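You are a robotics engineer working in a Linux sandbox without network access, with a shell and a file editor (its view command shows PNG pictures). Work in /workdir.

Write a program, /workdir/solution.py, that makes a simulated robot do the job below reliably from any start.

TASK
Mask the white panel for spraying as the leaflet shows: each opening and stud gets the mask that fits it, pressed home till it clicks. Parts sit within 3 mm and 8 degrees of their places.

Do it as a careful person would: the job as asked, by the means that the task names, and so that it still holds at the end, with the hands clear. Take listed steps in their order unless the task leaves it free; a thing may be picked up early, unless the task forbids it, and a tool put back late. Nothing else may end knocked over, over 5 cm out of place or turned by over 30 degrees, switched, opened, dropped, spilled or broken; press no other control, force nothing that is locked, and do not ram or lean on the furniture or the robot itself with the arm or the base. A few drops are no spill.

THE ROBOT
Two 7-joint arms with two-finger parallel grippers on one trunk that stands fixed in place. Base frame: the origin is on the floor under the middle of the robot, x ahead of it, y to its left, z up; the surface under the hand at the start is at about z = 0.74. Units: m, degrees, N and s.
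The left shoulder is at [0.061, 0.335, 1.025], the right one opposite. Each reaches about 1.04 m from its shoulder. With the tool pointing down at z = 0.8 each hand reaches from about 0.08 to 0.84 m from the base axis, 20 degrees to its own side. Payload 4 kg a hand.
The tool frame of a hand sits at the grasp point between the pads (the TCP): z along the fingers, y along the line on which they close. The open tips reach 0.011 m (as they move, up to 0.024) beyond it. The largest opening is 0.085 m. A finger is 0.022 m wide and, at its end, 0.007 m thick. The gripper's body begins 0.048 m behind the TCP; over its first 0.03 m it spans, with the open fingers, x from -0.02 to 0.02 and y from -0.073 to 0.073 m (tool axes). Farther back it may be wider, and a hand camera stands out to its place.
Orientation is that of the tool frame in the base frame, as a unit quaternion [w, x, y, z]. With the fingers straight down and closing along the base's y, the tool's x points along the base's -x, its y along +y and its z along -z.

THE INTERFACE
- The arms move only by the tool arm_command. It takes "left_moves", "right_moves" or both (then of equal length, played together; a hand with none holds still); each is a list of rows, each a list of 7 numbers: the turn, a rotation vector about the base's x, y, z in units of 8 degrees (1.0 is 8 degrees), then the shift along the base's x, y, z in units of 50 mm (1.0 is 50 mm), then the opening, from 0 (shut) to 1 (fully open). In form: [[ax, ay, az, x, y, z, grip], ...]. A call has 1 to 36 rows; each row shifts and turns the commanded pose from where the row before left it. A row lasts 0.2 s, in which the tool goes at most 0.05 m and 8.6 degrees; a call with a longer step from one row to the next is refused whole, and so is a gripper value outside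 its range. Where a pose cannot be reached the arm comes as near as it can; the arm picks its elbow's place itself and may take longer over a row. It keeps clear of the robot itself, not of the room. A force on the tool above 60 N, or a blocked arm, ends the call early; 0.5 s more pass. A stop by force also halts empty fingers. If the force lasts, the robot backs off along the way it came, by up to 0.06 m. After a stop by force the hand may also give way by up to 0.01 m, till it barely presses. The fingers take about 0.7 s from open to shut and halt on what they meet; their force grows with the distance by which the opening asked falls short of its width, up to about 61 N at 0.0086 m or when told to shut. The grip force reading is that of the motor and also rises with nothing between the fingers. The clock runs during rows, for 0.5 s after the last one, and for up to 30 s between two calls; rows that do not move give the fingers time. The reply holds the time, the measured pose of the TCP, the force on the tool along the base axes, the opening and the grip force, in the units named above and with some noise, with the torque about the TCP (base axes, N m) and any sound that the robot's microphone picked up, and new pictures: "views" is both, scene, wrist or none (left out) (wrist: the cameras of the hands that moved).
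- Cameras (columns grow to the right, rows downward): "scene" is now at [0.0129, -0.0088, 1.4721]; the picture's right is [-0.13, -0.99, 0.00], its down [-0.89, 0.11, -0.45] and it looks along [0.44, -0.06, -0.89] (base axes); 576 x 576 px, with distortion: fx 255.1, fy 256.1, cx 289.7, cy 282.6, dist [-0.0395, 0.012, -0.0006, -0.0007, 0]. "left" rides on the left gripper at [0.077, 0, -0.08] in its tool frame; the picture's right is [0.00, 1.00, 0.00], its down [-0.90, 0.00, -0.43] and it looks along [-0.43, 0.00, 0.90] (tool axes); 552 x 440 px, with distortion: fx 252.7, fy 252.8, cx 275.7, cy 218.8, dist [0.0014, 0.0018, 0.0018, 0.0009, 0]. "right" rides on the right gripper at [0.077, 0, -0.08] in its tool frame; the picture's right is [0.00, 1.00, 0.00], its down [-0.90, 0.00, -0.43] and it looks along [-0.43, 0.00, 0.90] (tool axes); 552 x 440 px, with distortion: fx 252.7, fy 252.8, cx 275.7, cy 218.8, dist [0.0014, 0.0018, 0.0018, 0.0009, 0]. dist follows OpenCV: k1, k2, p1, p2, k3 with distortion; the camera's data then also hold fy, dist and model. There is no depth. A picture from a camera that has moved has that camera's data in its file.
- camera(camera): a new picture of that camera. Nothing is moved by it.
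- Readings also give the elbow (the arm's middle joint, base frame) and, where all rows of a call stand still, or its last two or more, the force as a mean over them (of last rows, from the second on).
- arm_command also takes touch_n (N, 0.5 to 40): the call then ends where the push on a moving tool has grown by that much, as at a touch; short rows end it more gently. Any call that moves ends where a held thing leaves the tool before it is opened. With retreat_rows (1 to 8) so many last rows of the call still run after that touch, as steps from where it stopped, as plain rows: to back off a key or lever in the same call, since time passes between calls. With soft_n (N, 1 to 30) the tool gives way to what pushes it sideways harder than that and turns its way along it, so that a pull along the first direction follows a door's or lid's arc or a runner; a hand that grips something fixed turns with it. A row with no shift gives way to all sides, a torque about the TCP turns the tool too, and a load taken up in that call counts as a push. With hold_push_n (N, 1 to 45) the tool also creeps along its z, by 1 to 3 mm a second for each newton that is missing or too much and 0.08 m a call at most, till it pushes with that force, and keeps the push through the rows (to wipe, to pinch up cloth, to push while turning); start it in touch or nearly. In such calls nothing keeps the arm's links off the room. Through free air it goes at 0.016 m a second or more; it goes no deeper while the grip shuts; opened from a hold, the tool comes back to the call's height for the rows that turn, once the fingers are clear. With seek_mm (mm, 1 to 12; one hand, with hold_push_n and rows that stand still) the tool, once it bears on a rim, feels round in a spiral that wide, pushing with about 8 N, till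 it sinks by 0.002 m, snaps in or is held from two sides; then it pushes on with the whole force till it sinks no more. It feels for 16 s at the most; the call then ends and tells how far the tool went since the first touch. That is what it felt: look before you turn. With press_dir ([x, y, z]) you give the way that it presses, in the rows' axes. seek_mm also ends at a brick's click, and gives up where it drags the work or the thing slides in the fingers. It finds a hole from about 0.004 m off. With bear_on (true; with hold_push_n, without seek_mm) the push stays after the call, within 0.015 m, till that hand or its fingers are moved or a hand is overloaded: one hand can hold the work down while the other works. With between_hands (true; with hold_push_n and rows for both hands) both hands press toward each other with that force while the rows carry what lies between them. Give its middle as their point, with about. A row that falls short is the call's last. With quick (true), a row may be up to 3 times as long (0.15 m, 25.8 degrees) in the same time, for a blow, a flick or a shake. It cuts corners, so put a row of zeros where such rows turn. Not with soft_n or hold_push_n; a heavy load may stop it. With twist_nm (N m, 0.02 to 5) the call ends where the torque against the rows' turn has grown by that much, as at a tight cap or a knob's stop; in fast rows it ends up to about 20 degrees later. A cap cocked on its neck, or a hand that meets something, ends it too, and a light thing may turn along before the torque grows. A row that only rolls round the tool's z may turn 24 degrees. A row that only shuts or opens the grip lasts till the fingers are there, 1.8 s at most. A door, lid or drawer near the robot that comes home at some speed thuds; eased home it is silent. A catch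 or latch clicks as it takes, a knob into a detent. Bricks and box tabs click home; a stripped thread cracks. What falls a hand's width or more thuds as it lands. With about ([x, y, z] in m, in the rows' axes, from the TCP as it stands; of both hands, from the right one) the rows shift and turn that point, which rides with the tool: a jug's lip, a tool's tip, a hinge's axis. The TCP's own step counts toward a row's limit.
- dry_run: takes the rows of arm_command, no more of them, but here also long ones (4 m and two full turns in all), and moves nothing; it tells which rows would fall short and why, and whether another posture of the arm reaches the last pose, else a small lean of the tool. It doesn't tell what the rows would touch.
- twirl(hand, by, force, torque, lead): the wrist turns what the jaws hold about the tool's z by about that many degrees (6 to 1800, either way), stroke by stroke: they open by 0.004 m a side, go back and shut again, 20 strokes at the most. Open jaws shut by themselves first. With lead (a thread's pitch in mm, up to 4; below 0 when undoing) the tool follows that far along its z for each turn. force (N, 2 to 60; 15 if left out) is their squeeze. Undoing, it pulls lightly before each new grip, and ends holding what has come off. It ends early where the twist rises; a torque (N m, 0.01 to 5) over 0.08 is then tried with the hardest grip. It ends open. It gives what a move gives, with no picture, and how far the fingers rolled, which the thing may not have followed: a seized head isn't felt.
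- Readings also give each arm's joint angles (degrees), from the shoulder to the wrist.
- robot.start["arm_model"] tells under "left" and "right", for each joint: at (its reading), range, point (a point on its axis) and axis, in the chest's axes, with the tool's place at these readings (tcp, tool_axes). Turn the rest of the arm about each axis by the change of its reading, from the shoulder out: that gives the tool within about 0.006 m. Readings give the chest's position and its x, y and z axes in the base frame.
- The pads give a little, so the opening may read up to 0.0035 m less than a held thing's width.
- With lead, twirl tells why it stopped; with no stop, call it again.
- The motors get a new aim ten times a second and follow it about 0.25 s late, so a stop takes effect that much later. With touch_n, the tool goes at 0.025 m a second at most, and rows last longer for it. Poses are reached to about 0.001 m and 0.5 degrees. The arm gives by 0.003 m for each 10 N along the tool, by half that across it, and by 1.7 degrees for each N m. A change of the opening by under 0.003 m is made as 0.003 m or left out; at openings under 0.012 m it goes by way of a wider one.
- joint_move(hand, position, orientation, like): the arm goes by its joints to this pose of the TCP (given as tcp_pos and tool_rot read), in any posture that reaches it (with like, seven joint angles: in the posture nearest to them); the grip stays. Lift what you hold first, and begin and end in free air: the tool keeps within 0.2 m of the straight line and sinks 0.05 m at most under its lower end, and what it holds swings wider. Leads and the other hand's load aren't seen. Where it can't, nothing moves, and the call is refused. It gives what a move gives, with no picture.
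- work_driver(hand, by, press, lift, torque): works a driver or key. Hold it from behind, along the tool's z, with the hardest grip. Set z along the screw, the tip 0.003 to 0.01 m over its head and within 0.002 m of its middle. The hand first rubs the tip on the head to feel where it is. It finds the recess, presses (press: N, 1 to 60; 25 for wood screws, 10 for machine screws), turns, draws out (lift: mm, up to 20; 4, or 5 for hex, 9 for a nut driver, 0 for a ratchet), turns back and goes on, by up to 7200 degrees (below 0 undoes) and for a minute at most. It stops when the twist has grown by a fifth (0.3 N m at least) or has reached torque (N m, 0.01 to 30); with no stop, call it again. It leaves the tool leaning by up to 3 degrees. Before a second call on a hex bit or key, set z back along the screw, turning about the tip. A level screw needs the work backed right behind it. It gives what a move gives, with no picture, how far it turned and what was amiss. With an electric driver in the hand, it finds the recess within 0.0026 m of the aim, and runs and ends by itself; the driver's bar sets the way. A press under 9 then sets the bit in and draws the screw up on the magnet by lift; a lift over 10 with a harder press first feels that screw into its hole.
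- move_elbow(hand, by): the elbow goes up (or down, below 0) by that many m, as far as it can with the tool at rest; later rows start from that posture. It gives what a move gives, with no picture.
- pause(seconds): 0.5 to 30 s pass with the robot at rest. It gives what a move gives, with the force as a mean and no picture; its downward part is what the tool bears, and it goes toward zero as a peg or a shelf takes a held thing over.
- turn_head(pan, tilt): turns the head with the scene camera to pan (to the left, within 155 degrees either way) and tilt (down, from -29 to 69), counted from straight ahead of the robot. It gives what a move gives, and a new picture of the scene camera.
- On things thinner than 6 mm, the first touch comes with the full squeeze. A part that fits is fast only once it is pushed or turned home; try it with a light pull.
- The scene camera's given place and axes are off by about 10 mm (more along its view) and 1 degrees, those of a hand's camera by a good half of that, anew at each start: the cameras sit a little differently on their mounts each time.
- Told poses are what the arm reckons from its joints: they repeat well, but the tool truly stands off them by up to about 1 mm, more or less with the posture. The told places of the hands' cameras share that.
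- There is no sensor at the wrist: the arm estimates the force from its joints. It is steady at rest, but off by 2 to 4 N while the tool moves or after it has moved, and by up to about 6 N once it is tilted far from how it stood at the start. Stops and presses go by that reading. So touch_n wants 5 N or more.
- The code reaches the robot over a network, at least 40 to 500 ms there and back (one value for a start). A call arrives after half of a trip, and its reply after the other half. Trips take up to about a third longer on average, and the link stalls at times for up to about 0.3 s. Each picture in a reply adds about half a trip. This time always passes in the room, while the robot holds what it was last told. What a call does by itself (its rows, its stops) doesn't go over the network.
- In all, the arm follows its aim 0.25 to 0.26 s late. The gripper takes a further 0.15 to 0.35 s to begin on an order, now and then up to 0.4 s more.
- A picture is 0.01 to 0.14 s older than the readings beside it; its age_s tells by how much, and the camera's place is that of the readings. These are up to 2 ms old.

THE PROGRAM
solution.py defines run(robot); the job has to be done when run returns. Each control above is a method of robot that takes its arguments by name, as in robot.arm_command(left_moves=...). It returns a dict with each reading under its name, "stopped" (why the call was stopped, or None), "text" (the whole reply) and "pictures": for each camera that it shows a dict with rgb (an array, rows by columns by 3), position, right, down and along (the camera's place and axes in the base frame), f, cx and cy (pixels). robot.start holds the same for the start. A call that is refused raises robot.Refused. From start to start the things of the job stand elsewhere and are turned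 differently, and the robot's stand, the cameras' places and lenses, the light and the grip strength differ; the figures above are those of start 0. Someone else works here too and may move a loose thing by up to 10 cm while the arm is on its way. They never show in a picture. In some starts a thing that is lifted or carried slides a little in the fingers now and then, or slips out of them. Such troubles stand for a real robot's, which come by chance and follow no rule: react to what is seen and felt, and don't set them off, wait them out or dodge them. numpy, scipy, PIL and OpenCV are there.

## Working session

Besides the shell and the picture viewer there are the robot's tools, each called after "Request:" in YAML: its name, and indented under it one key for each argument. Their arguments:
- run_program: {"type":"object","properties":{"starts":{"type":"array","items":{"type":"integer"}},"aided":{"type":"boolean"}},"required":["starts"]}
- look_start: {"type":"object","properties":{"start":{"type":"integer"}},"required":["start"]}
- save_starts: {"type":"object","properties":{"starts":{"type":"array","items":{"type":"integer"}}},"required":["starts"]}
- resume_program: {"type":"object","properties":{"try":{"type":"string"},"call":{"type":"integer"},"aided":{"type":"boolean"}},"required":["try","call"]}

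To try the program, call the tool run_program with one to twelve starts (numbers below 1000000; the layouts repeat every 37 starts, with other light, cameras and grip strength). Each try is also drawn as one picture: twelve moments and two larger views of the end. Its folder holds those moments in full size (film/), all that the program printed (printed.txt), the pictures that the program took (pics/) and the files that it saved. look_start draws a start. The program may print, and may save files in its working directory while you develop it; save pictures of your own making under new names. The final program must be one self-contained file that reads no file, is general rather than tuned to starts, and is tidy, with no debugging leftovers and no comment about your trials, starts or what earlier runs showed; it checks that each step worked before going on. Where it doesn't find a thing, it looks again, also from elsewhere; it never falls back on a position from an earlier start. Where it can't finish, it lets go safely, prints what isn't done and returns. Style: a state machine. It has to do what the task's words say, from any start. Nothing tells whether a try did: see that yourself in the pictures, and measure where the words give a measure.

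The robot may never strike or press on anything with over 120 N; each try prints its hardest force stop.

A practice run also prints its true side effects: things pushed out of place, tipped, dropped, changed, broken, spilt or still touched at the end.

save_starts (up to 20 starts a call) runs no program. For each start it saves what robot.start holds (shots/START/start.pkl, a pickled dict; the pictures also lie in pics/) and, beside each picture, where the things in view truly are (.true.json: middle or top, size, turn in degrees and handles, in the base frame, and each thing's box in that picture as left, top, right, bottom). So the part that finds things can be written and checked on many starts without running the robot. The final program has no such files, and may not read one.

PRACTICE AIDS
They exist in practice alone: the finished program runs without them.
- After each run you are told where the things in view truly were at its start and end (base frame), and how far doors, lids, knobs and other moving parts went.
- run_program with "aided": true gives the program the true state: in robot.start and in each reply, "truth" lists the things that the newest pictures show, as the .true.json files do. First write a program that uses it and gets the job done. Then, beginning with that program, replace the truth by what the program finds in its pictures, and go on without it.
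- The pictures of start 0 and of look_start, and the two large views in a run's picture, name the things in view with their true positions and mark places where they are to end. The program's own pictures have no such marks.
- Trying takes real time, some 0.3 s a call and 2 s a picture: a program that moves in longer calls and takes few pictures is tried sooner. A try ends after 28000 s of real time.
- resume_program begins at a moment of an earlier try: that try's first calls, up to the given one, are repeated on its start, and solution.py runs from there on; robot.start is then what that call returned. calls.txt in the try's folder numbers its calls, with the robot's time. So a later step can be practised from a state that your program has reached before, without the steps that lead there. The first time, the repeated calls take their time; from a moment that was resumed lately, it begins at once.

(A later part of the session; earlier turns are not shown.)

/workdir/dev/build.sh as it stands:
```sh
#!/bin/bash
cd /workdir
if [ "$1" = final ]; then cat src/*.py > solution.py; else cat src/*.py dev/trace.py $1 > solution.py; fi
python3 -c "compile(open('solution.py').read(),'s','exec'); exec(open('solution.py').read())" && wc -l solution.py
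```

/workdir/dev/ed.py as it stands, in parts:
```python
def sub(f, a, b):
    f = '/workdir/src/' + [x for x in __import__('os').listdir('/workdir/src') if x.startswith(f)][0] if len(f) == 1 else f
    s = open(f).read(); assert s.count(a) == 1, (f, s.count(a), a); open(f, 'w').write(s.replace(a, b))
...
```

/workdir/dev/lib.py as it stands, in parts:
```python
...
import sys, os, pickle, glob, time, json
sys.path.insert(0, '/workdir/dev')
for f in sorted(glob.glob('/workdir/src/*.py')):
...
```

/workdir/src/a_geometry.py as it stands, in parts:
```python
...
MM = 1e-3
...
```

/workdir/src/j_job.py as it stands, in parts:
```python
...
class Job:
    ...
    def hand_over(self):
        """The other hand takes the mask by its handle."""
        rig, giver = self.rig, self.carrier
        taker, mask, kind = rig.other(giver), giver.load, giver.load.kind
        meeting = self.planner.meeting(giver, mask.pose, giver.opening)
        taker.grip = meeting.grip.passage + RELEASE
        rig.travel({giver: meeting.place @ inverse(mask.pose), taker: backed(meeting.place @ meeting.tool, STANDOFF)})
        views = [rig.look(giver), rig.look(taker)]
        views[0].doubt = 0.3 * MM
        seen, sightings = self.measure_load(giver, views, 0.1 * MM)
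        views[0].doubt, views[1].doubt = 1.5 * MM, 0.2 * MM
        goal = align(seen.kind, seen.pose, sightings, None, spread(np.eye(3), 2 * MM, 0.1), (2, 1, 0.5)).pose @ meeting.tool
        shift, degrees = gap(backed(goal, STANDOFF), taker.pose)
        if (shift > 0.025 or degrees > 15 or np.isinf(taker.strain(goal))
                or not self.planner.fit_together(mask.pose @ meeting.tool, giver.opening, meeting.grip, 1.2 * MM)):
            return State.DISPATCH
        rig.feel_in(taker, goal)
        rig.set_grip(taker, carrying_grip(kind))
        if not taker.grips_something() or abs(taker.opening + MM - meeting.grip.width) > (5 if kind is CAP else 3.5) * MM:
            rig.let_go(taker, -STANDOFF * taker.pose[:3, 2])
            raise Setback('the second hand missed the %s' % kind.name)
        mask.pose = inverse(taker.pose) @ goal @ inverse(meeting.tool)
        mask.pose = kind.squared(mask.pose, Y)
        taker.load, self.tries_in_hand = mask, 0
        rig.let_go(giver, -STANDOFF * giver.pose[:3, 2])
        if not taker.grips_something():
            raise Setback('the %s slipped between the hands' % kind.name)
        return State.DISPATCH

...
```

```bash
cd /workdir; cat src/i_* ; cat dev/trace.py dev/odd.py dev/ed.py
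```

```text
# ---------------------------------------------------------------- planning: grips, seatings, meetings, viewpoints

STANDOFF = 65 * MM
HOVER = 42 * MM
STEEPEST_SEATING = 36
MEETING_COST, SETTING_DOWN_COST = 1.0, 8.0
# The gap between a pad and the mask, the gap between a finger and other things (both in mm), and their cost.
MARGINS = ((4, 3, 0), (2.5, 2, 0.8), (1.5, 1, 2.5))

Pick = namedtuple('Pick', 'cost hand mask grip tool opening')
Seating = namedtuple('Seating', 'cost index place')
Meeting = namedtuple('Meeting', 'cost place grip tool')


class Grip:
    """A way to hold a mask: the tool's pose in the mask's frame, the width held, and the width to be passed."""

    def __init__(self, tool, width, passage, cost):
        self.tool, self.width, self.passage, self.cost = tool, width, passage, cost


def extremes(local, margin):
    """The outermost points between the pads, grown by a margin; points are given from the middle of the tips."""
    between = (abs(local[..., 0]) < PAD_HALF_WIDTH + margin) & (local[..., 2] < margin)
    return np.where(between, local[..., 1], 1).min(-1), np.where(between, local[..., 1], -1).max(-1)


def axial_grip(kind, R, level, offset, depth, cost):
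    """The grip in which a level of the mask's axis lies offset from the pads' middle and depth behind their tips."""
    local = (kind.outline - Z * level * MM) @ R + np.array([offset, 0, -depth]) * MM
    width, passage = (2 * extremes(local, margin)[1] for margin in (0, 3 * MM))
    return Grip(pose(R, Z * level * MM - R @ (offset * MM, 0, tip_depth(width) - depth * MM)), width, passage, cost)


@lru_cache(None)
def handle_grips(kind):
    """Grips from above the handle, with which a mask can be pressed home."""
    grips = []
    for twist, pitch, lowest in itertools.product(kind.twists, range(-30, 31, 10), (6.5, 9, 11.5, 14)):
        depth = (18 - lowest - 11 * abs(np.sin(np.radians(pitch)))) / np.cos(np.radians(pitch))
        cost = (pitch / 22) ** 2 + ((lowest - (10 if kind is CAP else 6.5)) / 7) ** 2 + twist / 200
        if depth > 0:
            grips.append(axial_grip(kind, turn(Z, twist) @ turn(Y, pitch) @ FINGERS_DOWN, 18, 0, depth, cost))
    return grips


@lru_cache(None)
def foot_grips(kind):
    """Grips across the flange, or a cap's open end, that leave the handle to the other hand."""
    grips = []
    for twist, pitch, (depth, cost) in itertools.product(kind.twists, range(-180, 180, 10),
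                                                         ((7.5, 0), (4.5, 0.2), (2.8, 1.2))):
        R = turn(Z, twist) @ turn(Y, pitch) @ FINGERS_DOWN
        if abs(pitch) >= 60:
            offset = 6.5 * np.sign(pitch) * (abs(pitch) < 170)
            grips.append(axial_grip(kind, R, 3.5 if kind is CAP else 1.5, offset, depth, cost))
    return grips


def pinches(mask):
    """Grips from above at any angle to the mask.

    The good ones meet it at two opposite spots well inside the pads; with the others the closing fingers turn it.
    """
    kind, grips = mask.kind, []
    tips = level_grid(np.arange(-10, 11, 2.5) * MM, [0], 0) + Z * np.arange(-10, 6, 1.5)[:, None] * MM
    tips = tips.reshape(-1, 3)
    around_middle = (abs(tips[:, 0]) < 6 * MM) & (tips[:, 2] > 1.5 * MM)
    for yaw, pitch, roll in itertools.product(range(0, 180, 10), range(-36, 37, 12), (0, -10, 10)):
        R = mask.pose[:3, :3].T @ turn(Z, yaw) @ FINGERS_DOWN @ turn(Y, pitch) @ turn(X, roll)
        local = (kind.outline - kind.middle) @ R - tips[:, None]
        (low, high), (outer_low, outer_high), passed = (extremes(local, margin * MM) for margin in (-1.5, 1.5, 3))
        inside_pads = (low - outer_low < MM) & (outer_high - high < MM) & (high - low > 8 * MM)
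        for i in np.nonzero(inside_pads | around_middle)[0]:
            width, centre = high[i] - low[i], (high[i] + low[i]) / 2
            cost = 5 + abs(tips[i, 0]) / (4 * MM) + width / 0.01 if around_middle[i] else np.inf
            if inside_pads[i]:
                inside = local[i, (abs(local[i, :, 0]) < PAD_HALF_WIDTH) & (local[i, :, 2] < 0)]
                a, b = (inside[abs(inside[:, 1] - side[i]) < 0.6 * MM][:, ::2] for side in (low, high))
                skew = np.linalg.norm(a[:, None] - b, axis=-1).min() / width
                if skew < 0.36:
                    bite = min(-a[:, 1].min(), -b[:, 1].min())
                    depth = min(-inside[half * (inside[:, 1] - centre) >= 0, 2].min() for half in (1, -1))
                    cost = 7 * skew + 2 * max(0, 1 - bite / (4 * MM)) + 8 * max(0, 1 - depth / (8 * MM))
                    cost += abs(tips[i, 0]) / (12 * MM) + width / 0.04
            if np.isfinite(cost):
                passage = 2 * max(passed[1][i] - centre, centre - passed[0][i])
                tool = pose(R, kind.middle + R @ (tips[i] + (0, centre, -tip_depth(width))))
                grips += [Grip(tool @ pose(turn(Z, half)), width, passage, cost) for half in (0, 180)]
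    return grips


def sighting_pose(target, direction, distance, side, aim=6):
    """The tool pose whose camera sees the target from a direction, with the camera on one side of the hand."""
    R = axes(-unit(direction), side) @ turn(Y, aim)
    return pose(R, target + distance * unit(direction) - R @ CAMERA_SEAT)


def first_good(options, good):
    """The cheapest of the options that passes a costly test; each begins with its cost."""
    finite = sorted((option for option in options if np.isfinite(option[0])), key=lambda option: option[0])
    return next(filter(good, finite), None)


def clears(relief, T, opening, margin, backs=(0,)):
    """Whether a hand keeps margin mm from the relief, at T and drawn back from there by so many mm."""
    fingers, body = hand_skin(opening)
    return all(relief.room(carry(backed(T, back * MM), fingers), margin) > 1.2 * MM
               and relief.room(carry(backed(T, back * MM), body), margin + 4) > 3 * MM for back in backs)


class Planner:
    """Chooses poses for one kind of mask, with the bench as it stands."""

    def __init__(self, rig, kind):
        self.rig, self.bench, self.kind = rig, rig.bench, kind
        self.seatings, self.sequels = {}, {}

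    def seating(self, hand, held):
        """The best free place for a mask that sits at this pose in the hand."""
        tool = inverse(held)
        fingers = carry(tool, hand_skin(0.012)[0])
        if angle(tool[:3, 2], -Z) > STEEPEST_SEATING or not 3.5 * MM < fingers[:, 2].min() < 18 * MM:
            return None
        width = np.ptp(carry(held, self.kind.pieces[-1])[:, 1])
        options = []
        for index, roll in itertools.product(self.bench.free_places(self.kind), self.kind.rolls):
            place = self.bench.place(self.kind, index) @ roll
            T = place @ tool
            awkward = angle(T[:3, 0] * (1, 1, 0), turn(Z, 35 * hand.side) @ -X) / 120
            options.append(Seating(hand.strain(T) + hand.strain(shifted(T, 0.055 * Z)) + awkward, index, place))
        return first_good(options, lambda seating: clears(self.bench.relief(), seating.place @ tool,
                                                               width + RELEASE, 2))

    def seating_with(self, hand, grip):
        if (hand, grip) not in self.seatings:
            self.seatings[hand, grip] = self.seating(hand, inverse(grip.tool))
        return self.seatings[hand, grip]

    @staticmethod
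    def fit_together(relative, width, grip, least=2.2 * MM):
        """Whether a taker at this pose in the giver's frame can come, and the giver can go, without their touching."""
        wide = grip.passage + RELEASE
        for giver_back, giver_opening, taker_back, taker_opening in (
                (0, width, 0, grip.width), (0, width, 0, wide), (0, width + RELEASE, 0, grip.width),
                (0, width, 0.02, wide), (0.015, width + RELEASE, 0, grip.width)):
            T, boxes = shifted(backed(relative, taker_back), Z * giver_back), hand_boxes(giver_opening)
            fingers, body = hand_skin(taker_opening)
            if box_distance(carry(T, fingers), boxes) < least or box_distance(carry(T, body), boxes) < 3 * least:
                return False
        return True

    def meeting(self, giver, held, width):
        """Where the other hand best takes a mask over by its handle."""
        kind, taker = self.kind, self.rig.other(giver)
        if angle(held[:3, 2], -Z) < 55 or abs(held[1, 2]) > 0.3:
            return None
        options = [(grip.cost + self.seating_with(taker, grip).cost, grip, roll @ grip.tool)
                   for grip in handle_grips(kind) if self.seating_with(taker, grip)
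                   for roll in kind.rolls[::6 if kind.round else 1]]
        best = None
        for cost, grip, tool in sorted(options, key=lambda option: option[0]):
            if best and best.cost < cost + 0.3:
                break
            if self.fit_together(held @ tool, width, grip):
                found = self.meeting_place(giver, inverse(held), tool)
                if found and (best is None or cost + found[0] < best.cost):
                    best = Meeting(cost + found[0], found[1], grip, tool)
        return best

    def meeting_place(self, giver, giving, taking):
        """A pose for the mask, low over the bench, at which both hands can hold it."""
        taker = self.rig.other(giver)
        between = unit(giving[:3, 2] - taking[:3, 2])
        down = giving[:3, 2] + taking[:3, 2] - 0.05 * giving[:3, 0]
        own = axes(between, down)
        options = []
        for yaw, lean, height in itertools.product((0, -25, 25), (0, -25, 25), (0.1, 0.14, 0.19)):
            R = turn(Z, yaw) @ turn(Y, lean) @ axes(-giver.side * Y, -Z) @ own.T
            place = pose(R, self.bench.point(-0.1, 0, height))
            strain = giver.strain(place @ giving) + taker.strain(place @ taking)
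            options.append((strain + (abs(yaw) + abs(lean)) / 100 + (height - 0.1) * 8, place))
        skin = np.vstack(hand_skin(0.04))[::3]

        def clear(option):
            return all(self.bench.headroom(carry(option[1] @ T, skin)) > 0
                       and np.isfinite(hand.strain(backed(option[1] @ T, STANDOFF)))
                       for hand, T in ((giver, giving), (taker, taking)))

        return first_good(options, clear)

    def sequel(self, hand, grip):
        """The cost of getting a mask to its place once it is held like this."""
        if (hand, grip) not in self.sequels:
            if grip in handle_grips(self.kind):
                way, extra = self.seating_with(hand, grip), 0
            else:
                way, extra = self.meeting(hand, inverse(grip.tool), grip.width), MEETING_COST
            self.sequels[hand, grip] = way.cost + extra if way else SETTING_DOWN_COST
        return self.sequels[hand, grip]

    def opening_for(self, mask, grip, tool):
        """The widest opening with which the fingers fit in around a mask, after its cost."""
        relief = self.bench.relief([mask])
        swept = carry(tool, level_grid(np.linspace(-9, 9, 5) * MM, np.linspace(-0.5, 0.5, 9) * grip.width, tip_depth(grip.width)))
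        if relief.room(swept, 0) > 0 and clears(relief, tool, grip.width, 0):
            for beside, margin, cost in MARGINS:
                opening = grip.passage + 2 * beside * MM
                if opening <= FULL_OPENING and clears(relief, tool, opening, margin, (0, 12, 30, 65)):
                    return cost, opening
        return np.inf, None

    def pick(self, masks, failures, only_to_move=False):
        """The cheapest way to take up one of the masks, for its place or only to move it elsewhere."""
        best = Pick(SETTING_DOWN_COST + 12 * only_to_move, *[None] * 5)
        for mask in masks:
            for cost, hand, grip, tool in self.reachable(mask, failures, only_to_move):
                if cost >= best.cost:
                    break
                if cost + self.sequels.get((hand, grip), 0) < best.cost:
                    tightness, opening = self.opening_for(mask, grip, tool)
                    cost += tightness
                    if cost < best.cost:
                        cost += hand.strain(tool) + hand.strain(backed(tool, STANDOFF))
                    if cost < best.cost and not only_to_move:
                        cost += self.sequel(hand, grip)
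                    if cost < best.cost:
                        best = Pick(cost, hand, mask, grip, tool, opening)
        return best if best.hand else None

    def reachable(self, mask, failures, only_to_move):
        """Grips on a mask that are worth a closer look, the cheapest first; those like failed ones cost more."""
        kind = mask.kind
        if only_to_move:
            grips, frames = pinches(mask), mask.pose[None]
        else:
            grips = handle_grips(kind) + foot_grips(kind)
            frames = kind.squared(mask.pose, np.cross(Z, mask.axis)) @ np.array(kind.rolls)
        tools = frames[:, None] @ np.array([grip.tool for grip in grips]).reshape(-1, 4, 4)
        leans = np.degrees(np.arccos(np.clip(-tools[..., 2, 2], -1, 1)))
        costs = np.array([grip.cost for grip in grips]) + (leans / 30) ** 2 + 3 * abs(tools[..., 2, 1])
        corners = np.array([finger_corners(grip.passage + 3 * MM) for grip in grips]).reshape(-1, 16, 3)
        corners = corners @ tools[..., :3, :3].swapaxes(-1, -2) + tools[..., None, :3, 3]
        free = (leans < 47) & (corners[..., 2] > self.bench.relief([mask]).at(corners)).all(-1)
        options = []
        for hand in self.rig.hands:
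            stretch = np.linalg.norm(tools[..., :3, 3] - WRIST_TO_TCP * tools[..., :3, 2] - hand.shoulder, axis=-1)
            total = costs + max(0, -hand.side * mask.middle[1] - 0.05) / 0.08
            for failed in failures:
                if failed.hand is hand and norm(failed.mask.middle - mask.middle) < 0.02:
                    total = total + 2 * (np.einsum('...ij,ij', tools[..., :3, :3], failed.tool[:3, :3]) > 2.85)
            within = free & (stretch < LONGEST_REACH) & (hand.side * mask.middle[1] > -0.22)
            options += [(total[i, j], hand, grips[j], tools[i, j]) for i, j in np.argwhere(within)]
        return sorted(options, key=lambda option: option[0])

    def backdrop(self, eye, target):
        """How much things of the mask's own colour stand behind it, as seen from the eye."""
        half = (self.kind.boxes[..., :2].max() + 4 * MM) / norm(target - eye)
        return sum(max(0, 1 - np.radians(angle(thing.middle - eye, target - eye))
                       / (half + thing.kind.radius / norm(thing.middle - eye)))
                   for thing in self.bench.things() if thing.kind.colour == self.kind.colour)

    def watching_pose(self, seater, tool, target, earlier):
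        """Where the other hand's camera sees a mask that hovers at the target, unlike from the earlier eyes."""
        hand = self.rig.other(seater)
        options = []
        for azimuth, elevation, distance in itertools.product(range(-15, 121, 15), (22, 30, 38, 48), (0.17, 0.21, 0.26)):
            direction = turn(Z, -azimuth * hand.side) @ turn(Y, elevation) @ -X
            askew = abs(min(angle(direction * (1, 1, 0), sign * tool[:3, 1]) for sign in (1, -1)) - 25)
            askew += 4 * max(0, askew - 25) * (self.kind is not CAP or direction @ tool[:3, 0] > 0)
            cost = abs(elevation - 26) / 15 + (distance - 0.17) / 0.06 + askew / 40
            cost += 5 * self.backdrop(target + distance * direction, target)
            cost += 3 * sum(angle(direction, eye - target) < 20 for eye in earlier)
            for roll in (0, -45, 45, -90, 90):
                T = sighting_pose(target, direction, distance, turn(direction, roll) @ Z)
                options.append((cost + abs(roll) / 150 + hand.strain(T), T, direction))
        skin, boxes = hand.skin(), hand_boxes(seater.opening)

        def good(option):
            _, T, direction = option
            return (self.bench.headroom(carry(T, skin)) > 0
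                    and all(self.rig.apart(hand, T, seater, shifted(tool, -Z * drop)) > 0.035 for drop in (0, 0.05))
                    and np.isinf(first_hit(carry(inverse(tool), target), (direction @ tool[:3, :3])[None], boxes)[0]))

        best = first_good(options, good)


def survey_pose(bench, hand, target, eye, yaw):
    """The easiest pose from which a hand's camera looks at the target about as from the eye."""
    back, skin = unit((hand.shoulder - target) * (1, 1, 0)), hand.skin()
    options = []
    for pull, twist, aim in itertools.product((0, 0.04, 0.08, 0.12, 0.17, 0.23), (0, 15, -15, 30, -30), (6, 17, -6)):
        side = turn(Z, (yaw + twist) * hand.side) @ -X
        T = sighting_pose(target, eye + pull * back - target, norm(eye - target), side, aim)
        options.append((hand.strain(T) + pull / 0.05 + abs(twist) / 30 + abs(aim - 6) / 19, T))
    best = first_good(options, lambda option: bench.headroom(carry(option[1], skin)) > 0)
    return best[1] if best else hand.park


def resting_place(bench, hand):
    """The tool pose for laying the held mask on a bare spot of the table that both hands reach."""
    relief, held = bench.relief(), hand.load.pose
    spots = carry(bench.foot, level_grid(np.arange(-0.16, -0.1, 0.01), np.arange(-0.2, 0.21, 0.01), 0))
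    spots = spots.reshape(-1, 3)
    crowding = sum(relief.at(spots, widen) > TABLE_Z + MM for widen in (22, 30, 40))
    costs = 2 * crowding + np.linalg.norm(spots - bench.point(-0.125, 0), axis=1) * 4 + abs(spots[:, 1]) * 4
    fingers, outline = hand_skin(hand.opening)[0], carry(held, hand.load.kind.outline)
    options = []
    for pitch, yaw in itertools.product(range(-45, 46, 5), range(0, 360, 30)):
        R = turn(Z, yaw) @ FINGERS_DOWN @ turn(Y, pitch)
        axis = R @ held[:3, 2]
        lowest = (outline @ R[2]).min()
        fall = max(0, lowest - (fingers @ R[2]).min() + 1.5 * MM)
        cost = 4 * abs(axis[2]) + abs(pitch) / 60 + fall / (3 * MM) + 0.5 * abs(axis[1])
        for i in np.argsort(costs)[:12:3]:
            T = pose(R, spots[i] - (R @ hand.load.middle) * (1, 1, 0) + Z * (fall - lowest))
            options.append((cost + costs[i] + hand.strain(T), T))
    best = first_good(options, lambda option: clears(relief, shifted(option[1], MM * Z),
                                                          hand.opening + RELEASE, 3))


def pressing_pose(rig, mask, index):
    """A hand, and the pose in which its shut finger tips bear on the top of a mask that is home."""
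    top, relief = carry(rig.bench.place(mask.kind, index), Z * mask.kind.top), rig.bench.relief([mask])
    options = []
    for hand, yaw, pitch in itertools.product(rig.hands, range(0, 360, 15), range(-30, 31, 10)):
        R = turn(Z, yaw) @ FINGERS_DOWN @ turn(Y, pitch)
        T = pose(R, top - R @ (np.sign(pitch) * PAD_HALF_WIDTH, 0, tip_depth(0)))
        options.append((hand.strain(T) + hand.strain(shifted(T, 30 * MM * Z)) + (pitch / 15) ** 2, hand, T))
    best = first_good(options, lambda option: clears(relief, shifted(option[2], 2 * MM * Z), 0, 2))
    if best is None:
        raise Setback('the %s is out of reach' % mask.kind.name)
    return best[1:]


# ================= DEV TRACE =================
import time, pickle
np.set_printoptions(precision=1, suppress=True, linewidth=200)
NAME = {'window mask': 0, 'slot mask': 1, 'large masking plug': 2, 'medium masking plug': 3, 'masking cap': 4, 'small masking plug': 5}
JOINTS = []
LOG = []
import builtins
def print(*a): LOG.append(' '.join(map(str, a)))
class Dev:
    t = 0; truth = []; n = 0; calls = 0; job = None; pics = 0; state = ''
def dev_wrap(robot):
    for nm in ('arm_command', 'camera', 'joint_move', 'move_elbow'):
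        def mk(f, nm):
            def g(**k):
                r = f(**k); Dev.calls += 1
                Dev.t = r.get('time', Dev.t)
                if r.get('truth'): Dev.truth = r['truth']['things'] if isinstance(r['truth'], dict) else r['truth']
                if 'left_tcp_pos' in r: JOINTS.append((Dev.calls, Dev.state, {k: r[k] for k in r if k.startswith(('left_', 'right_'))}))
                if nm == 'joint_move': print('    JOINT_MOVE', k['hand'])
                if r.get('stopped'): print('    stopped:', str(r['stopped'])[:150])
                for l in r['text'].splitlines():
                    if l.startswith('heard') and 'snap' not in l: print('    ', l[:100])
                    elif nm == 'arm_command' and not l.startswith(('left_', 'right_', 'time', 'chest', 'head', 'heard', 'stopped', 'left joints', 'right joints', 'stops so')) and l.strip() and not r.get('stopped'): print('    text:', l[:160])
                return r
            return g
        setattr(Dev, nm, staticmethod(mk(getattr(robot, nm), nm)))
    Dev.start = robot.start; Dev.Refused = robot.Refused
    return Dev
def rel(p): return (carry(inverse(Dev.job.bench.foot), p) / MM).round().astype(int)
def terr(m):
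    c = [o for o in Dev.truth if NAME.get(o['name']) == [k.name for k in KINDS].index(m.kind.name)]
    if not c: return ''
    o = min(c, key=lambda o: norm(m.middle - o['centre']))
    return 'terr %s %.0f' % ((m.middle - o['centre']) / MM, angle(m.axis, Z) - o['tilt'])
def dev_zoom(v, centre, half, s):
    u = np.round(v.project(centre) - half).astype(int)
    im = cv2.warpAffine(v.rgb[..., ::-1].copy(), np.array([[s, 0, (0.5 - u[0]) * s - 0.5], [0, s, (0.5 - u[1]) * s - 0.5]], float), (240, 240), flags=cv2.INTER_CUBIC)
    return im, u
TILES = []
def dev_overlay(m, S, tag):
    for s in S:
        half = max(8, int(s.scale * (m.kind.radius + 0.012))); z = 240 / half / 2
        im, u = dev_zoom(s.view, m.middle, half, z)
        for p in m.kind.pieces:
            uv = (s.view.project(carry(m.pose, p)) - u + 0.5) * z - 0.5
            cv2.polylines(im, [cv2.convexHull(np.round(uv * 8).astype(np.int32))], True, (255, 255, 255), 1, cv2.LINE_AA, 3)
        pts, _ = crossings(s.share, grown(s.known, -1))
        for q in ((pts + s.corner - u + 0.5) * z - 0.5): cv2.circle(im, tuple(np.round(q).astype(int)), 0, (255, 255, 0), -1)
        cv2.putText(im, '%d %s %.2f' % (Dev.calls, tag, m.score), (2, 12), 0, 0.45, (0, 0, 255))
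        TILES.append(im)
def dev_flush():
    for k in range(0, len(TILES), 35):
        t = TILES[k:k + 35]; t = t + [np.zeros((240, 240, 3), np.uint8)] * (-len(t) % 7)
        cv2.imwrite('fits%d.png' % (k // 35), np.vstack([np.hstack(t[i:i + 7]) for i in range(0, len(t), 7)]))
    pickle.dump(JOINTS, open('joints.pkl', 'wb'))
    pickle.dump(RECORDS, open('records.pkl', 'wb'))
RECORDS = []
def dump_view(v): return dict(rgb=v.rgb, told=v.told, focal=v.focal, centre=v.centre, dist=v.dist, tool=v.tool, grippers=v.grippers, hand=v.hand.name, mount=v.hand.mount_error, white=v.hand.white, local=v.local, doubt=v.doubt)
def dump_bench(b): return dict(panel=b.panel, leaflet=b.leaflets[-1], loose=[(KINDS.index(m.kind), m.pose, m.flat) for m in b.loose], seated=[(KINDS.index(k), i, m.pose) for (k, i), m in b.seated.items()], clutter=b.clutter)
_look = Rig.look
def look(self, hand):
    v = _look(self, hand); Dev.views.append(v); return v
Rig.look = look
_align = align
def align(kind, T, sightings, floor=None, weights=LOOSE, reaches=(4, 4, 3, 2, 1.5, 1, 0.7, 0.5, 0.5)):
    m = _align(kind, T, sightings, floor, weights, reaches)
    if Dev.state not in ('locate', 'survey') and len(reaches) == 9:
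        g = Mask(kind, T)
        if Dev.state != 'inspect' or m.score < 0.7:
            print('    fit %.2f d %s %.1fdeg %s' % (m.score, (m.middle - g.middle) / MM, angle(m.axis, g.axis), terr(m))); dev_overlay(m, sightings, Dev.state)
    return m
_bending = Hand.bending
def bending(self, goal):
    if goal[1] == 35: print('    UNFLIP', self.name, self.joints.round())
    return _bending(self, goal)
Hand.bending = bending
_holl = hollowness
def hollowness(cap, S):
    e = _holl(cap, S)
    if Dev.state not in ('locate', 'survey'): print('    hollow %.2f' % e)
    return e
_reg = Bench.register
def reg(self, view, held=()):
    n = _reg(self, view, held)
    if Dev.state in ('pick', 'seat'): print('    reg %d %s' % (n, small_step(view.local) / MM))
    return n
Bench.register = reg
_press = Rig.press_down
def press_down(self, hand, home, rim, dab=False):
    log = []; g = self.push; f0 = hand.force
    def push(h, F, *a, **k):
        g(h, F, *a, **k); r = self.clicked; f = h.force - f0; d = (h.pose - home)[:3, 3] / MM
        log.append('%s%d:%.1f[%.1f,%.1f] %.0f(%.0f,%.0f) o%.1f%s' % ('S' * bool(k), F, d[2], d[0], d[1], f[2], f[0], f[1], h.opening / MM, '*' * r)); return r
    self.push = push
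    try: r = _press(self, hand, home, rim, dab)
    finally: del self.push
    print('    press', ' | '.join(log))
    return r
Rig.press_down = press_down
def traced(name):
    f = getattr(Job, name)
    def g(self):
        Dev.state = name; Dev.job = self; Dev.views = []
        c = self.carrier
        rec = dict(state=name, call=Dev.calls, move=self.only_to_move, bench=self.bench.panel is not None and dump_bench(self.bench), load=c and (c.name, KINDS.index(c.load.kind), c.load.pose.copy()))
        if name == 'pick':
            p = self.chosen; R = p.grip.tool[:3, :3]; rec['mask'] = (KINDS.index(p.mask.kind), p.mask.pose.copy(), p.mask.flat)
            print('[%d %.0fs] PICK %s %s tilt %.0f %s cost %.1f lean %.0f pitch %.0f w %.0f gap %.1f%s' % (Dev.calls, Dev.t, p.mask.kind.colour, rel(p.mask.middle), angle(p.mask.axis, Z), p.hand.name, p.cost, angle(p.tool[:3, 2], -Z), angle(R[:, 2], -Z), p.grip.width / MM, (p.opening - p.grip.passage) / 2 / MM, ' MOVE' * self.only_to_move), 'hollow %.2f' % p.mask.hollow if p.mask.kind is CAP else '')
        elif name not in ('choose', 'dispatch'):
            print('[%d %.0fs] %s' % (Dev.calls, Dev.t, name.upper()), '%s open %.1f pitch %.0f' % (c.name, c.opening / MM, angle(c.load.axis, -Z)) if c else '')
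        try: r = f(self)
        finally:
            rec['views'] = [dump_view(v) for v in Dev.views]; rec['truth'] = Dev.truth
            if Dev.views: RECORDS.append(rec)
        if name in ('locate', 'survey'): print('    found', ' '.join('%s%.2f' % (m.kind.colour[0], m.score) for m in self.bench.loose), 'panel', self.bench.panel[:2, 3] / MM)
        return r
    setattr(Job, name, g)
for st in State:
    if st is not State.DONE: traced(st.name.lower())
def run(robot):
    t0 = time.time()
    try: Job(dev_wrap(robot)).run()
    finally:
        dev_flush(); print('END calls %d sim %.0f real %.0f seated %d' % (Dev.calls, Dev.t, time.time() - t0, len(Dev.job.bench.seated)))
        open('log.txt', 'w').write('\n'.join(LOG) + '\n'); builtins.print('\n'.join(l for l in LOG if l.startswith(('not done', 'END'))))
"""prints what is unusual in runs"""
import sys, glob, re
for run in sys.argv[1:]:
    for d in sorted(glob.glob(f'/workdir/runs/{run}*')):
        L = open(d + '/log.txt').read().splitlines(); print('==', d.split('/')[-1], L[-1]); head = ''; shown = False; prev = ''; forces = []
        for l in L[:-1]:
            if l.startswith('['):
                st = l.split()[2]; odd = st == prev or st in ('RECOVER', 'PRESS', 'GIVE_UP', 'SURVEY') ; prev = st; head = l; shown = False
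                if odd: print(l[:150]); shown = True
                continue
            if l.startswith('    press'):
                m = re.search(r'(\d+):\S+ \S+ o[\d.]+\*', l); forces.append(m.group(1) if m else '-')
                odd = not m or 'S8' in l or l.count(' 8:') > 1 or m.group(1) == '3' or float(re.findall(r'\| 3:(-?[\d.]+)', l)[0]) < -2.5
            elif l.startswith('    fit'): odd = False
            elif l.startswith('    reg'): odd = False
            elif l.startswith('    hollow'): odd = float(l.split()[1]) < 0
            elif l.startswith('    stopped'): odd = not ('SET_DOWN' in head and 'changed by as much' in l)
            else: odd = True
            if odd:
                if not shown: print(head[:150]); shown = True
                print(l[:200])
        print('forces', ' '.join(forces), '| moves', sum('SET_DOWN' in l for l in L))
def sub(f, a, b):
    f = '/workdir/src/' + [x for x in __import__('os').listdir('/workdir/src') if x.startswith(f)][0] if len(f) == 1 else f
    s = open(f).read(); assert s.count(a) == 1, (f, s.count(a), a); open(f, 'w').write(s.replace(a, b))
def between(f, a, b, new):
    """replaces from the start of a up to the start of b (or to the end)"""
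    f = '/workdir/src/' + [x for x in __import__('os').listdir('/workdir/src') if x.startswith(f)][0] if len(f) == 1 else f
    s = open(f).read(); assert s.count(a) == 1, (f, s.count(a), a); i = s.index(a); j = s.index(b, i + 1) if b else len(s)
    open(f, 'w').write(s[:i] + new + s[j:])
```

```bash
cd /workdir; python3 - <<'E'
import sys; sys.path.insert(0,'/workdir/dev')
from ed import *
sub('j', "views[0].doubt = 0.3 * MM\n", "views[0].doubt, views[1].doubt = 0.6 * MM, 1.8 * MM\n")
E
dev/build.sh
```

```text
2257 solution.py
```

Request:
run_program:
  starts: [4,8,15,16,18,19]
  aided: true

```text
start 4: the program ran to its end; ended at 995 s after 546 calls; force stops 0; side effects: none; picture: runs/025_start4/film.png
truly, at the start (base frame, m): window mask middle [0.555, 0.178, 0.755], turned -90.0 degrees; slot mask middle [0.631, -0.026, 0.748], turned -125.0 degrees; slot mask middle [0.732, 0.264, 0.748], turned -24.0 degrees; large masking plug middle [0.735, -0.373, 0.757], turned -75.0 degrees; medium masking plug middle [0.638, -0.355, 0.749], turned -117.0 degrees; medium masking plug middle [0.615, -0.137, 0.749], turned 176.0 degrees; masking cap middle [0.546, -0.328, 0.746], turned 157.0 degrees; masking cap middle [0.82, -0.301, 0.746], turned 84.0 degrees; masking cap middle [0.627, -0.077, 0.746], turned -105.0 degrees; small masking plug middle [0.53, 0.025, 0.747], turned 82.0 degrees; small masking plug middle [0.573, 0.095, 0.747], turned -103.0 degrees; small masking plug middle [0.573, -0.078, 0.747], turned -116.0 degrees; small masking plug middle [0.581, 0.049, 0.747], turned -12.0 degrees; retaining ring middle [0.64, -0.46, 0.748], turned 90.0 degrees; air cap middle [0.64, -0.54, 0.758], turned -90.0 degrees
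truly, at the end (base frame, m): window mask middle [0.761, -0.02, 0.79], turned 90.0 degrees; slot mask middle [0.725, 0.032, 0.79], turned 90.0 degrees; slot mask middle [0.725, -0.132, 0.79], turned 90.0 degrees; large masking plug middle [0.761, -0.094, 0.79], turned -152.0 degrees; medium masking plug middle [0.695, -0.038, 0.79], turned 78.0 degrees; medium masking plug middle [0.689, 0.002, 0.79], turned -150.0 degrees; masking cap middle [0.679, -0.074, 0.794], turned -180.0 degrees; masking cap middle [0.717, -0.088, 0.794], turned 171.0 degrees; masking cap middle [0.679, -0.108, 0.794], turned 81.0 degrees; small masking plug middle [0.677, -0.144, 0.79], turned 147.0 degrees; small masking plug middle [0.773, -0.144, 0.79], turned 131.0 degrees; small masking plug middle [0.677, 0.044, 0.79], turned -136.0 degrees; small masking plug middle [0.773, 0.044, 0.79], turned -169.0 degrees; brown mailer right inner wall middle [0.515, 0.494, 0.741], turned to 0.0 degrees (shut 90.0, open 0.0); brown mailer right front ear middle [0.428, 0.564, 0.741], turned to -0.0 degrees (shut 90.0, open 0.0); brown mailer right wall top middle [0.515, 0.525, 0.741], turned to 0.0 degrees (shut 90.0, open 0.0)
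truly, parts that move: brown mailer right inner wall turns from 90 (shut) to 0 (open) degrees: 0 at the start, 0 to 0 on the way, 0 at the end; brown mailer right front ear turns from 90 (shut) to 0 (open) degrees: -0 at the start, -0 to -0 on the way, -0 at the end; brown mailer right lid wing turns from 90 (shut) to 0 (open) degrees: 0 at the start, 0 to 0 on the way, 0 at the end; brown mailer right back ear turns from 90 (shut) to 0 (open) degrees: 0 at the start, 0 to 0 on the way, 0 at the end; brown mailer right wall top turns from 90 (shut) to 0 (open) degrees: 0 at the start, 0 to 0 on the way, 0 at the end; brown mailer right outer wall turns from 90 (shut) to 0 (open) degrees: -0 at the start, -0 to -0 on the way, -0 at the end
END calls 546 sim 995 real 920 seated 13

start 8: the program ran to its end; ended at 990 s after 509 calls; force stops 0; side effects: none; picture: runs/025_start8/film.png
truly, at the start (base frame, m): window mask middle [0.771, 0.307, 0.755], turned -112.0 degrees; slot mask middle [0.486, 0.066, 0.748], turned -157.0 degrees; slot mask middle [0.644, 0.303, 0.748], turned 63.0 degrees; large masking plug middle [0.657, -0.294, 0.758], turned -9.0 degrees; medium masking plug middle [0.451, -0.035, 0.749], turned -31.0 degrees; medium masking plug middle [0.487, -0.303, 0.749], turned 157.0 degrees; masking cap middle [0.505, -0.086, 0.746], turned 4.0 degrees; masking cap middle [0.509, -0.016, 0.746], turned 175.0 degrees; masking cap middle [0.515, -0.197, 0.76], turned -169.0 degrees; small masking plug middle [0.44, 0.173, 0.747], turned -171.0 degrees; small masking plug middle [0.67, 0.204, 0.753], turned 72.0 degrees; small masking plug middle [0.656, 0.14, 0.747], turned 76.0 degrees; small masking plug middle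 [0.599, 0.158, 0.747], turned -12.0 degrees; retaining ring middle [0.54, -0.41, 0.748], turned 90.0 degrees; leaflet middle [0.821, -0.017, 0.873], turned -90.0 degrees; clogged nozzle middle [0.65, -0.437, 0.762], turned 90.0 degrees
truly, at the end (base frame, m): window mask middle [0.661, 0.03, 0.79], turned 90.0 degrees; slot mask middle [0.625, -0.082, 0.79], turned -91.0 degrees; slot mask middle [0.625, 0.082, 0.79], turned 90.0 degrees; large masking plug middle [0.661, -0.044, 0.79], turned 47.0 degrees; medium masking plug middle [0.595, 0.012, 0.79], turned -124.0 degrees; medium masking plug middle [0.589, 0.052, 0.79], turned -143.0 degrees; masking cap middle [0.579, -0.024, 0.794], turned -158.0 degrees; masking cap middle [0.617, -0.038, 0.794], turned -168.0 degrees; masking cap middle [0.579, -0.058, 0.794], turned -82.0 degrees; small masking plug middle [0.673, -0.094, 0.79], turned 171.0 degrees; small masking plug middle [0.673, 0.094, 0.79], turned 64.0 degrees; small masking plug middle [0.577, -0.094, 0.79], turned -164.0 degrees; small masking plug middle [0.577, 0.094, 0.79], turned -163.0 degrees; sample cover middle [0.535, 0.46, 0.755], turned 0.0 degrees; retaining ring middle [0.54, -0.41, 0.748], turned 90.0 degrees; brown mailer right inner wall middle [0.415, 0.543, 0.741], turned to 0.0 degrees (shut 90.0, open 0.0)
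truly, parts that move: brown mailer right inner wall turns from 90 (shut) to 0 (open) degrees: 0 at the start, 0 to 0 on the way, 0 at the end; brown mailer right wall top turns from 90 (shut) to 0 (open) degrees: 0 at the start, 0 to 0 on the way, 0 at the end
END calls 509 sim 990 real 912 seated 13

start 15: the program ran to its end; ended at 1229 s after 600 calls; force stops 0; side effects: none; picture: runs/025_start15/film.png
truly, at the start (base frame, m): window mask middle [0.818, 0.174, 0.755], turned 68.0 degrees; slot mask middle [0.536, 0.016, 0.748], turned 98.0 degrees; slot mask middle [0.619, 0.197, 0.751], turned -165.0 degrees; large masking plug middle [0.724, -0.427, 0.757], turned -35.0 degrees; medium masking plug middle [0.614, -0.254, 0.749], turned -4.0 degrees; masking cap middle [0.552, -0.169, 0.746], turned -88.0 degrees; masking cap middle [0.485, -0.294, 0.746], turned -70.0 degrees; masking cap middle [0.489, -0.24, 0.746], turned -175.0 degrees; small masking plug middle [0.505, 0.118, 0.747], turned -88.0 degrees; small masking plug middle [0.587, -0.099, 0.747], turned 97.0 degrees; small masking plug middle [0.485, -0.11, 0.747], turned 62.0 degrees; small masking plug middle [0.515, 0.23, 0.747], turned -91.0 degrees; retaining ring middle [0.59, -0.51, 0.748], turned 90.0 degrees; sample cover middle [0.585, 0.36, 0.755], turned 0.0 degrees; brown mailer right inner wall middle [0.465, 0.444, 0.741], turned to 0.0 degrees (shut 90.0, open 0.0)
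truly, at the end (base frame, m): window mask middle [0.711, -0.07, 0.79], turned 90.0 degrees; slot mask middle [0.675, -0.182, 0.79], turned -90.0 degrees; slot mask middle [0.675, -0.018, 0.79], turned 90.0 degrees; large masking plug middle [0.711, -0.144, 0.79], turned -6.0 degrees; medium masking plug middle [0.639, -0.048, 0.79], turned -107.0 degrees; medium masking plug middle [0.645, -0.088, 0.79], turned 162.0 degrees; masking cap middle [0.629, -0.124, 0.794], turned -20.0 degrees; masking cap middle [0.667, -0.138, 0.794], turned 149.0 degrees; masking cap middle [0.629, -0.158, 0.794], turned -180.0 degrees; small masking plug middle [0.723, -0.194, 0.79], turned 162.0 degrees; small masking plug middle [0.723, -0.006, 0.79], turned 0.0 degrees; small masking plug middle [0.627, -0.006, 0.79], turned 35.0 degrees; small masking plug middle [0.627, -0.194, 0.79], turned 166.0 degrees; brown mailer right inner wall middle [0.465, 0.444, 0.741], turned to 0.0 degrees (shut 90.0, open 0.0); brown mailer right wall top middle [0.465, 0.475, 0.741], turned to 0.0 degrees (shut 90.0, open 0.0); brown mailer right front ear middle [0.378, 0.514, 0.741], turned to -0.0 degrees (shut 90.0, open 0.0)
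truly, parts that move: brown mailer right inner wall turns from 90 (shut) to 0 (open) degrees: 0 at the start, 0 to 0 on the way, 0 at the end; brown mailer right wall top turns from 90 (shut) to 0 (open) degrees: 0 at the start, 0 to 0 on the way, 0 at the end; brown mailer right front ear turns from 90 (shut) to 0 (open) degrees: -0 at the start, -0 to -0 on the way, -0 at the end; brown mailer right outer wall turns from 90 (shut) to 0 (open) degrees: -0 at the start, -0 to -0 on the way, -0 at the end
END calls 600 sim 1228 real 1085 seated 13

start 16: the program ran to its end; ended at 905 s after 489 calls; force stops 0; side effects: none; picture: runs/025_start16/film.png
truly, at the start (base frame, m): window mask middle [0.556, 0.14, 0.755], turned 0.0 degrees; slot mask middle [0.555, 0.049, 0.748], turned -83.0 degrees; slot mask middle [0.644, 0.144, 0.748], turned 117.0 degrees; large masking plug middle [0.63, -0.117, 0.757], turned -125.0 degrees; medium masking plug middle [0.572, -0.328, 0.749], turned 171.0 degrees; medium masking plug middle [0.566, -0.123, 0.749], turned -19.0 degrees; masking cap middle [0.582, -0.025, 0.746], turned 134.0 degrees; masking cap middle [0.551, -0.176, 0.746], turned -119.0 degrees; masking cap middle [0.73, -0.2, 0.76], turned 10.0 degrees; small masking plug middle [0.614, 0.084, 0.747], turned 41.0 degrees; small masking plug middle [0.687, 0.159, 0.747], turned -14.0 degrees; small masking plug middle [0.845, 0.306, 0.747], turned 155.0 degrees; small masking plug middle [0.54, -0.01, 0.747], turned -127.0 degrees; retaining ring middle [0.64, -0.41, 0.748], turned 90.0 degrees; sample cover middle [0.635, 0.46, 0.755], turned 0.0 degrees; air cap middle [0.64, -0.49, 0.758], turned -90.0 degrees
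truly, at the end (base frame, m): window mask middle [0.761, 0.03, 0.79], turned -90.0 degrees; slot mask middle [0.725, 0.082, 0.79], turned 90.0 degrees; slot mask middle [0.725, -0.082, 0.79], turned -91.0 degrees; large masking plug middle [0.761, -0.044, 0.79], turned -72.0 degrees; medium masking plug middle [0.689, 0.052, 0.79], turned -156.0 degrees; medium masking plug middle [0.695, 0.012, 0.79], turned -164.0 degrees; masking cap middle [0.679, -0.024, 0.794], turned 176.0 degrees; masking cap middle [0.717, -0.038, 0.794], turned 10.0 degrees; small masking plug middle [0.773, 0.094, 0.79], turned -179.0 degrees; small masking plug middle [0.773, -0.094, 0.79], turned -27.0 degrees; small masking plug middle [0.677, 0.094, 0.79], turned -147.0 degrees; brown mailer right inner wall middle [0.515, 0.543, 0.741], turned to 0.0 degrees (shut 90.0, open 0.0); brown mailer right wall top middle [0.515, 0.575, 0.741], turned to 0.0 degrees (shut 90.0, open 0.0); brown mailer right front ear middle [0.428, 0.614, 0.741], turned to -0.0 degrees (shut 90.0, open 0.0); sample cover middle [0.635, 0.46, 0.755], turned 0.0 degrees; retaining ring middle [0.64, -0.41, 0.748], turned 90.0 degrees
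truly, parts that move: brown mailer right inner wall turns from 90 (shut) to 0 (open) degrees: 0 at the start, 0 to 0 on the way, 0 at the end; brown mailer right wall top turns from 90 (shut) to 0 (open) degrees: 0 at the start, 0 to 0 on the way, 0 at the end; brown mailer right front ear turns from 90 (shut) to 0 (open) degrees: -0 at the start, -0 to -0 on the way, -0 at the end
END calls 489 sim 905 real 806 seated 13

start 18: the program ran to its end; ended at 1123 s after 533 calls; force stops 0; side effects: none; picture: runs/025_start18/film.png
truly, at the start (base frame, m): window mask middle [0.472, 0.315, 0.755], turned 105.0 degrees; slot mask middle [0.449, 0.179, 0.748], turned 146.0 degrees; slot mask middle [0.454, -0.047, 0.748], turned -110.0 degrees; large masking plug middle [0.54, -0.334, 0.757], turned -109.0 degrees; medium masking plug middle [0.491, 0.124, 0.749], turned 127.0 degrees; medium masking plug middle [0.749, -0.342, 0.749], turned -116.0 degrees; masking cap middle [0.504, -0.277, 0.76], turned -10.0 degrees; masking cap middle [0.472, -0.165, 0.746], turned 112.0 degrees; masking cap middle [0.519, -0.087, 0.746], turned -175.0 degrees; small masking plug middle [0.633, 0.152, 0.747], turned -119.0 degrees; small masking plug middle [0.527, -0.054, 0.747], turned -160.0 degrees; small masking plug middle [0.552, 0.295, 0.747], turned 9.0 degrees; small masking plug middle [0.488, -0.002, 0.747], turned 171.0 degrees; retaining ring middle [0.54, -0.41, 0.748], turned 90.0 degrees; clogged nozzle middle [0.65, -0.437, 0.762], turned 90.0 degrees; air cap middle [0.54, -0.49, 0.758], turned -90.0 degrees
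truly, at the end (base frame, m): window mask middle [0.661, 0.03, 0.79], turned 90.0 degrees; slot mask middle [0.625, 0.082, 0.79], turned -91.0 degrees; slot mask middle [0.625, -0.082, 0.79], turned -90.0 degrees; large masking plug middle [0.661, -0.044, 0.79], turned 160.0 degrees; medium masking plug middle [0.589, 0.052, 0.79], turned 150.0 degrees; medium masking plug middle [0.595, 0.012, 0.79], turned -161.0 degrees; masking cap middle [0.617, -0.038, 0.794], turned -147.0 degrees; masking cap middle [0.579, -0.058, 0.794], turned 14.0 degrees; masking cap middle [0.579, -0.024, 0.794], turned -143.0 degrees; small masking plug middle [0.673, -0.094, 0.79], turned 164.0 degrees; small masking plug middle [0.577, 0.094, 0.79], turned -163.0 degrees; small masking plug middle [0.577, -0.094, 0.79], turned 163.0 degrees; small masking plug middle [0.673, 0.094, 0.79], turned -145.0 degrees; sample cover middle [0.535, 0.46, 0.755], turned 0.0 degrees; retaining ring middle [0.54, -0.41, 0.748], turned 90.0 degrees; brown mailer right inner wall middle [0.415, 0.543, 0.741], turned to 0.0 degrees (shut 90.0, open 0.0)
truly, parts that move: brown mailer right inner wall turns from 90 (shut) to 0 (open) degrees: 0 at the start, 0 to 0 on the way, 0 at the end; brown mailer right wall top turns from 90 (shut) to 0 (open) degrees: 0 at the start, 0 to 0 on the way, 0 at the end
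END calls 533 sim 1123 real 970 seated 13

start 19: the program ran to its end; ended at 1342 s after 671 calls; force stops 0; side effects: none; picture: runs/025_start19/film.png
truly, at the start (base frame, m): window mask middle [0.62, 0.175, 0.762], turned -90.0 degrees; slot mask middle [0.416, 0.259, 0.748], turned 94.0 degrees; slot mask middle [0.663, 0.235, 0.748], turned 25.0 degrees; large masking plug middle [0.709, -0.292, 0.757], turned 3.0 degrees; medium masking plug middle [0.54, -0.341, 0.749], turned 4.0 degrees; medium masking plug middle [0.403, -0.029, 0.749], turned 78.0 degrees; masking cap middle [0.416, -0.331, 0.746], turned 111.0 degrees; masking cap middle [0.68, 0.038, 0.746], turned -172.0 degrees; masking cap middle [0.396, -0.122, 0.746], turned 18.0 degrees; small masking plug middle [0.52, 0.249, 0.747], turned 40.0 degrees; small masking plug middle [0.397, 0.203, 0.747], turned 102.0 degrees; small masking plug middle [0.459, 0.107, 0.747], turned -33.0 degrees; small masking plug middle [0.399, 0.078, 0.747], turned -33.0 degrees; sample cover middle [0.485, 0.41, 0.755], turned 0.0 degrees; retaining ring middle [0.49, -0.46, 0.748], turned 90.0 degrees
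truly, at the end (base frame, m): window mask middle [0.611, -0.02, 0.79], turned -90.0 degrees; slot mask middle [0.575, 0.032, 0.79], turned -90.0 degrees; slot mask middle [0.575, -0.132, 0.79], turned -91.0 degrees; large masking plug middle [0.611, -0.094, 0.79], turned -105.0 degrees; medium masking plug middle [0.539, 0.002, 0.79], turned -163.0 degrees; medium masking plug middle [0.545, -0.038, 0.79], turned 38.0 degrees; masking cap middle [0.529, -0.074, 0.794], turned -130.0 degrees; masking cap middle [0.529, -0.108, 0.794], turned 99.0 degrees; masking cap middle [0.567, -0.088, 0.794], turned -159.0 degrees; small masking plug middle [0.527, -0.144, 0.79], turned -116.0 degrees; small masking plug middle [0.623, -0.144, 0.79], turned 162.0 degrees; small masking plug middle [0.527, 0.044, 0.79], turned -137.0 degrees; small masking plug middle [0.623, 0.044, 0.79], turned -45.0 degrees; sample cover middle [0.485, 0.41, 0.755], turned 0.0 degrees; retaining ring middle [0.49, -0.46, 0.748], turned 90.0 degrees; brown mailer right inner wall middle [0.365, 0.493, 0.741], turned to 0.0 degrees (shut 90.0, open 0.0)
truly, parts that move: brown mailer right inner wall turns from 90 (shut) to 0 (open) degrees: 0 at the start, 0 to 0 on the way, 0 at the end; brown mailer right lid wing turns from 90 (shut) to 0 (open) degrees: 0 at the start, 0 to 0 on the way, 0 at the end; brown mailer right wall top turns from 90 (shut) to 0 (open) degrees: 0 at the start, 0 to 0 on the way, 0 at the end
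END calls 671 sim 1342 real 1229 seated 13
```

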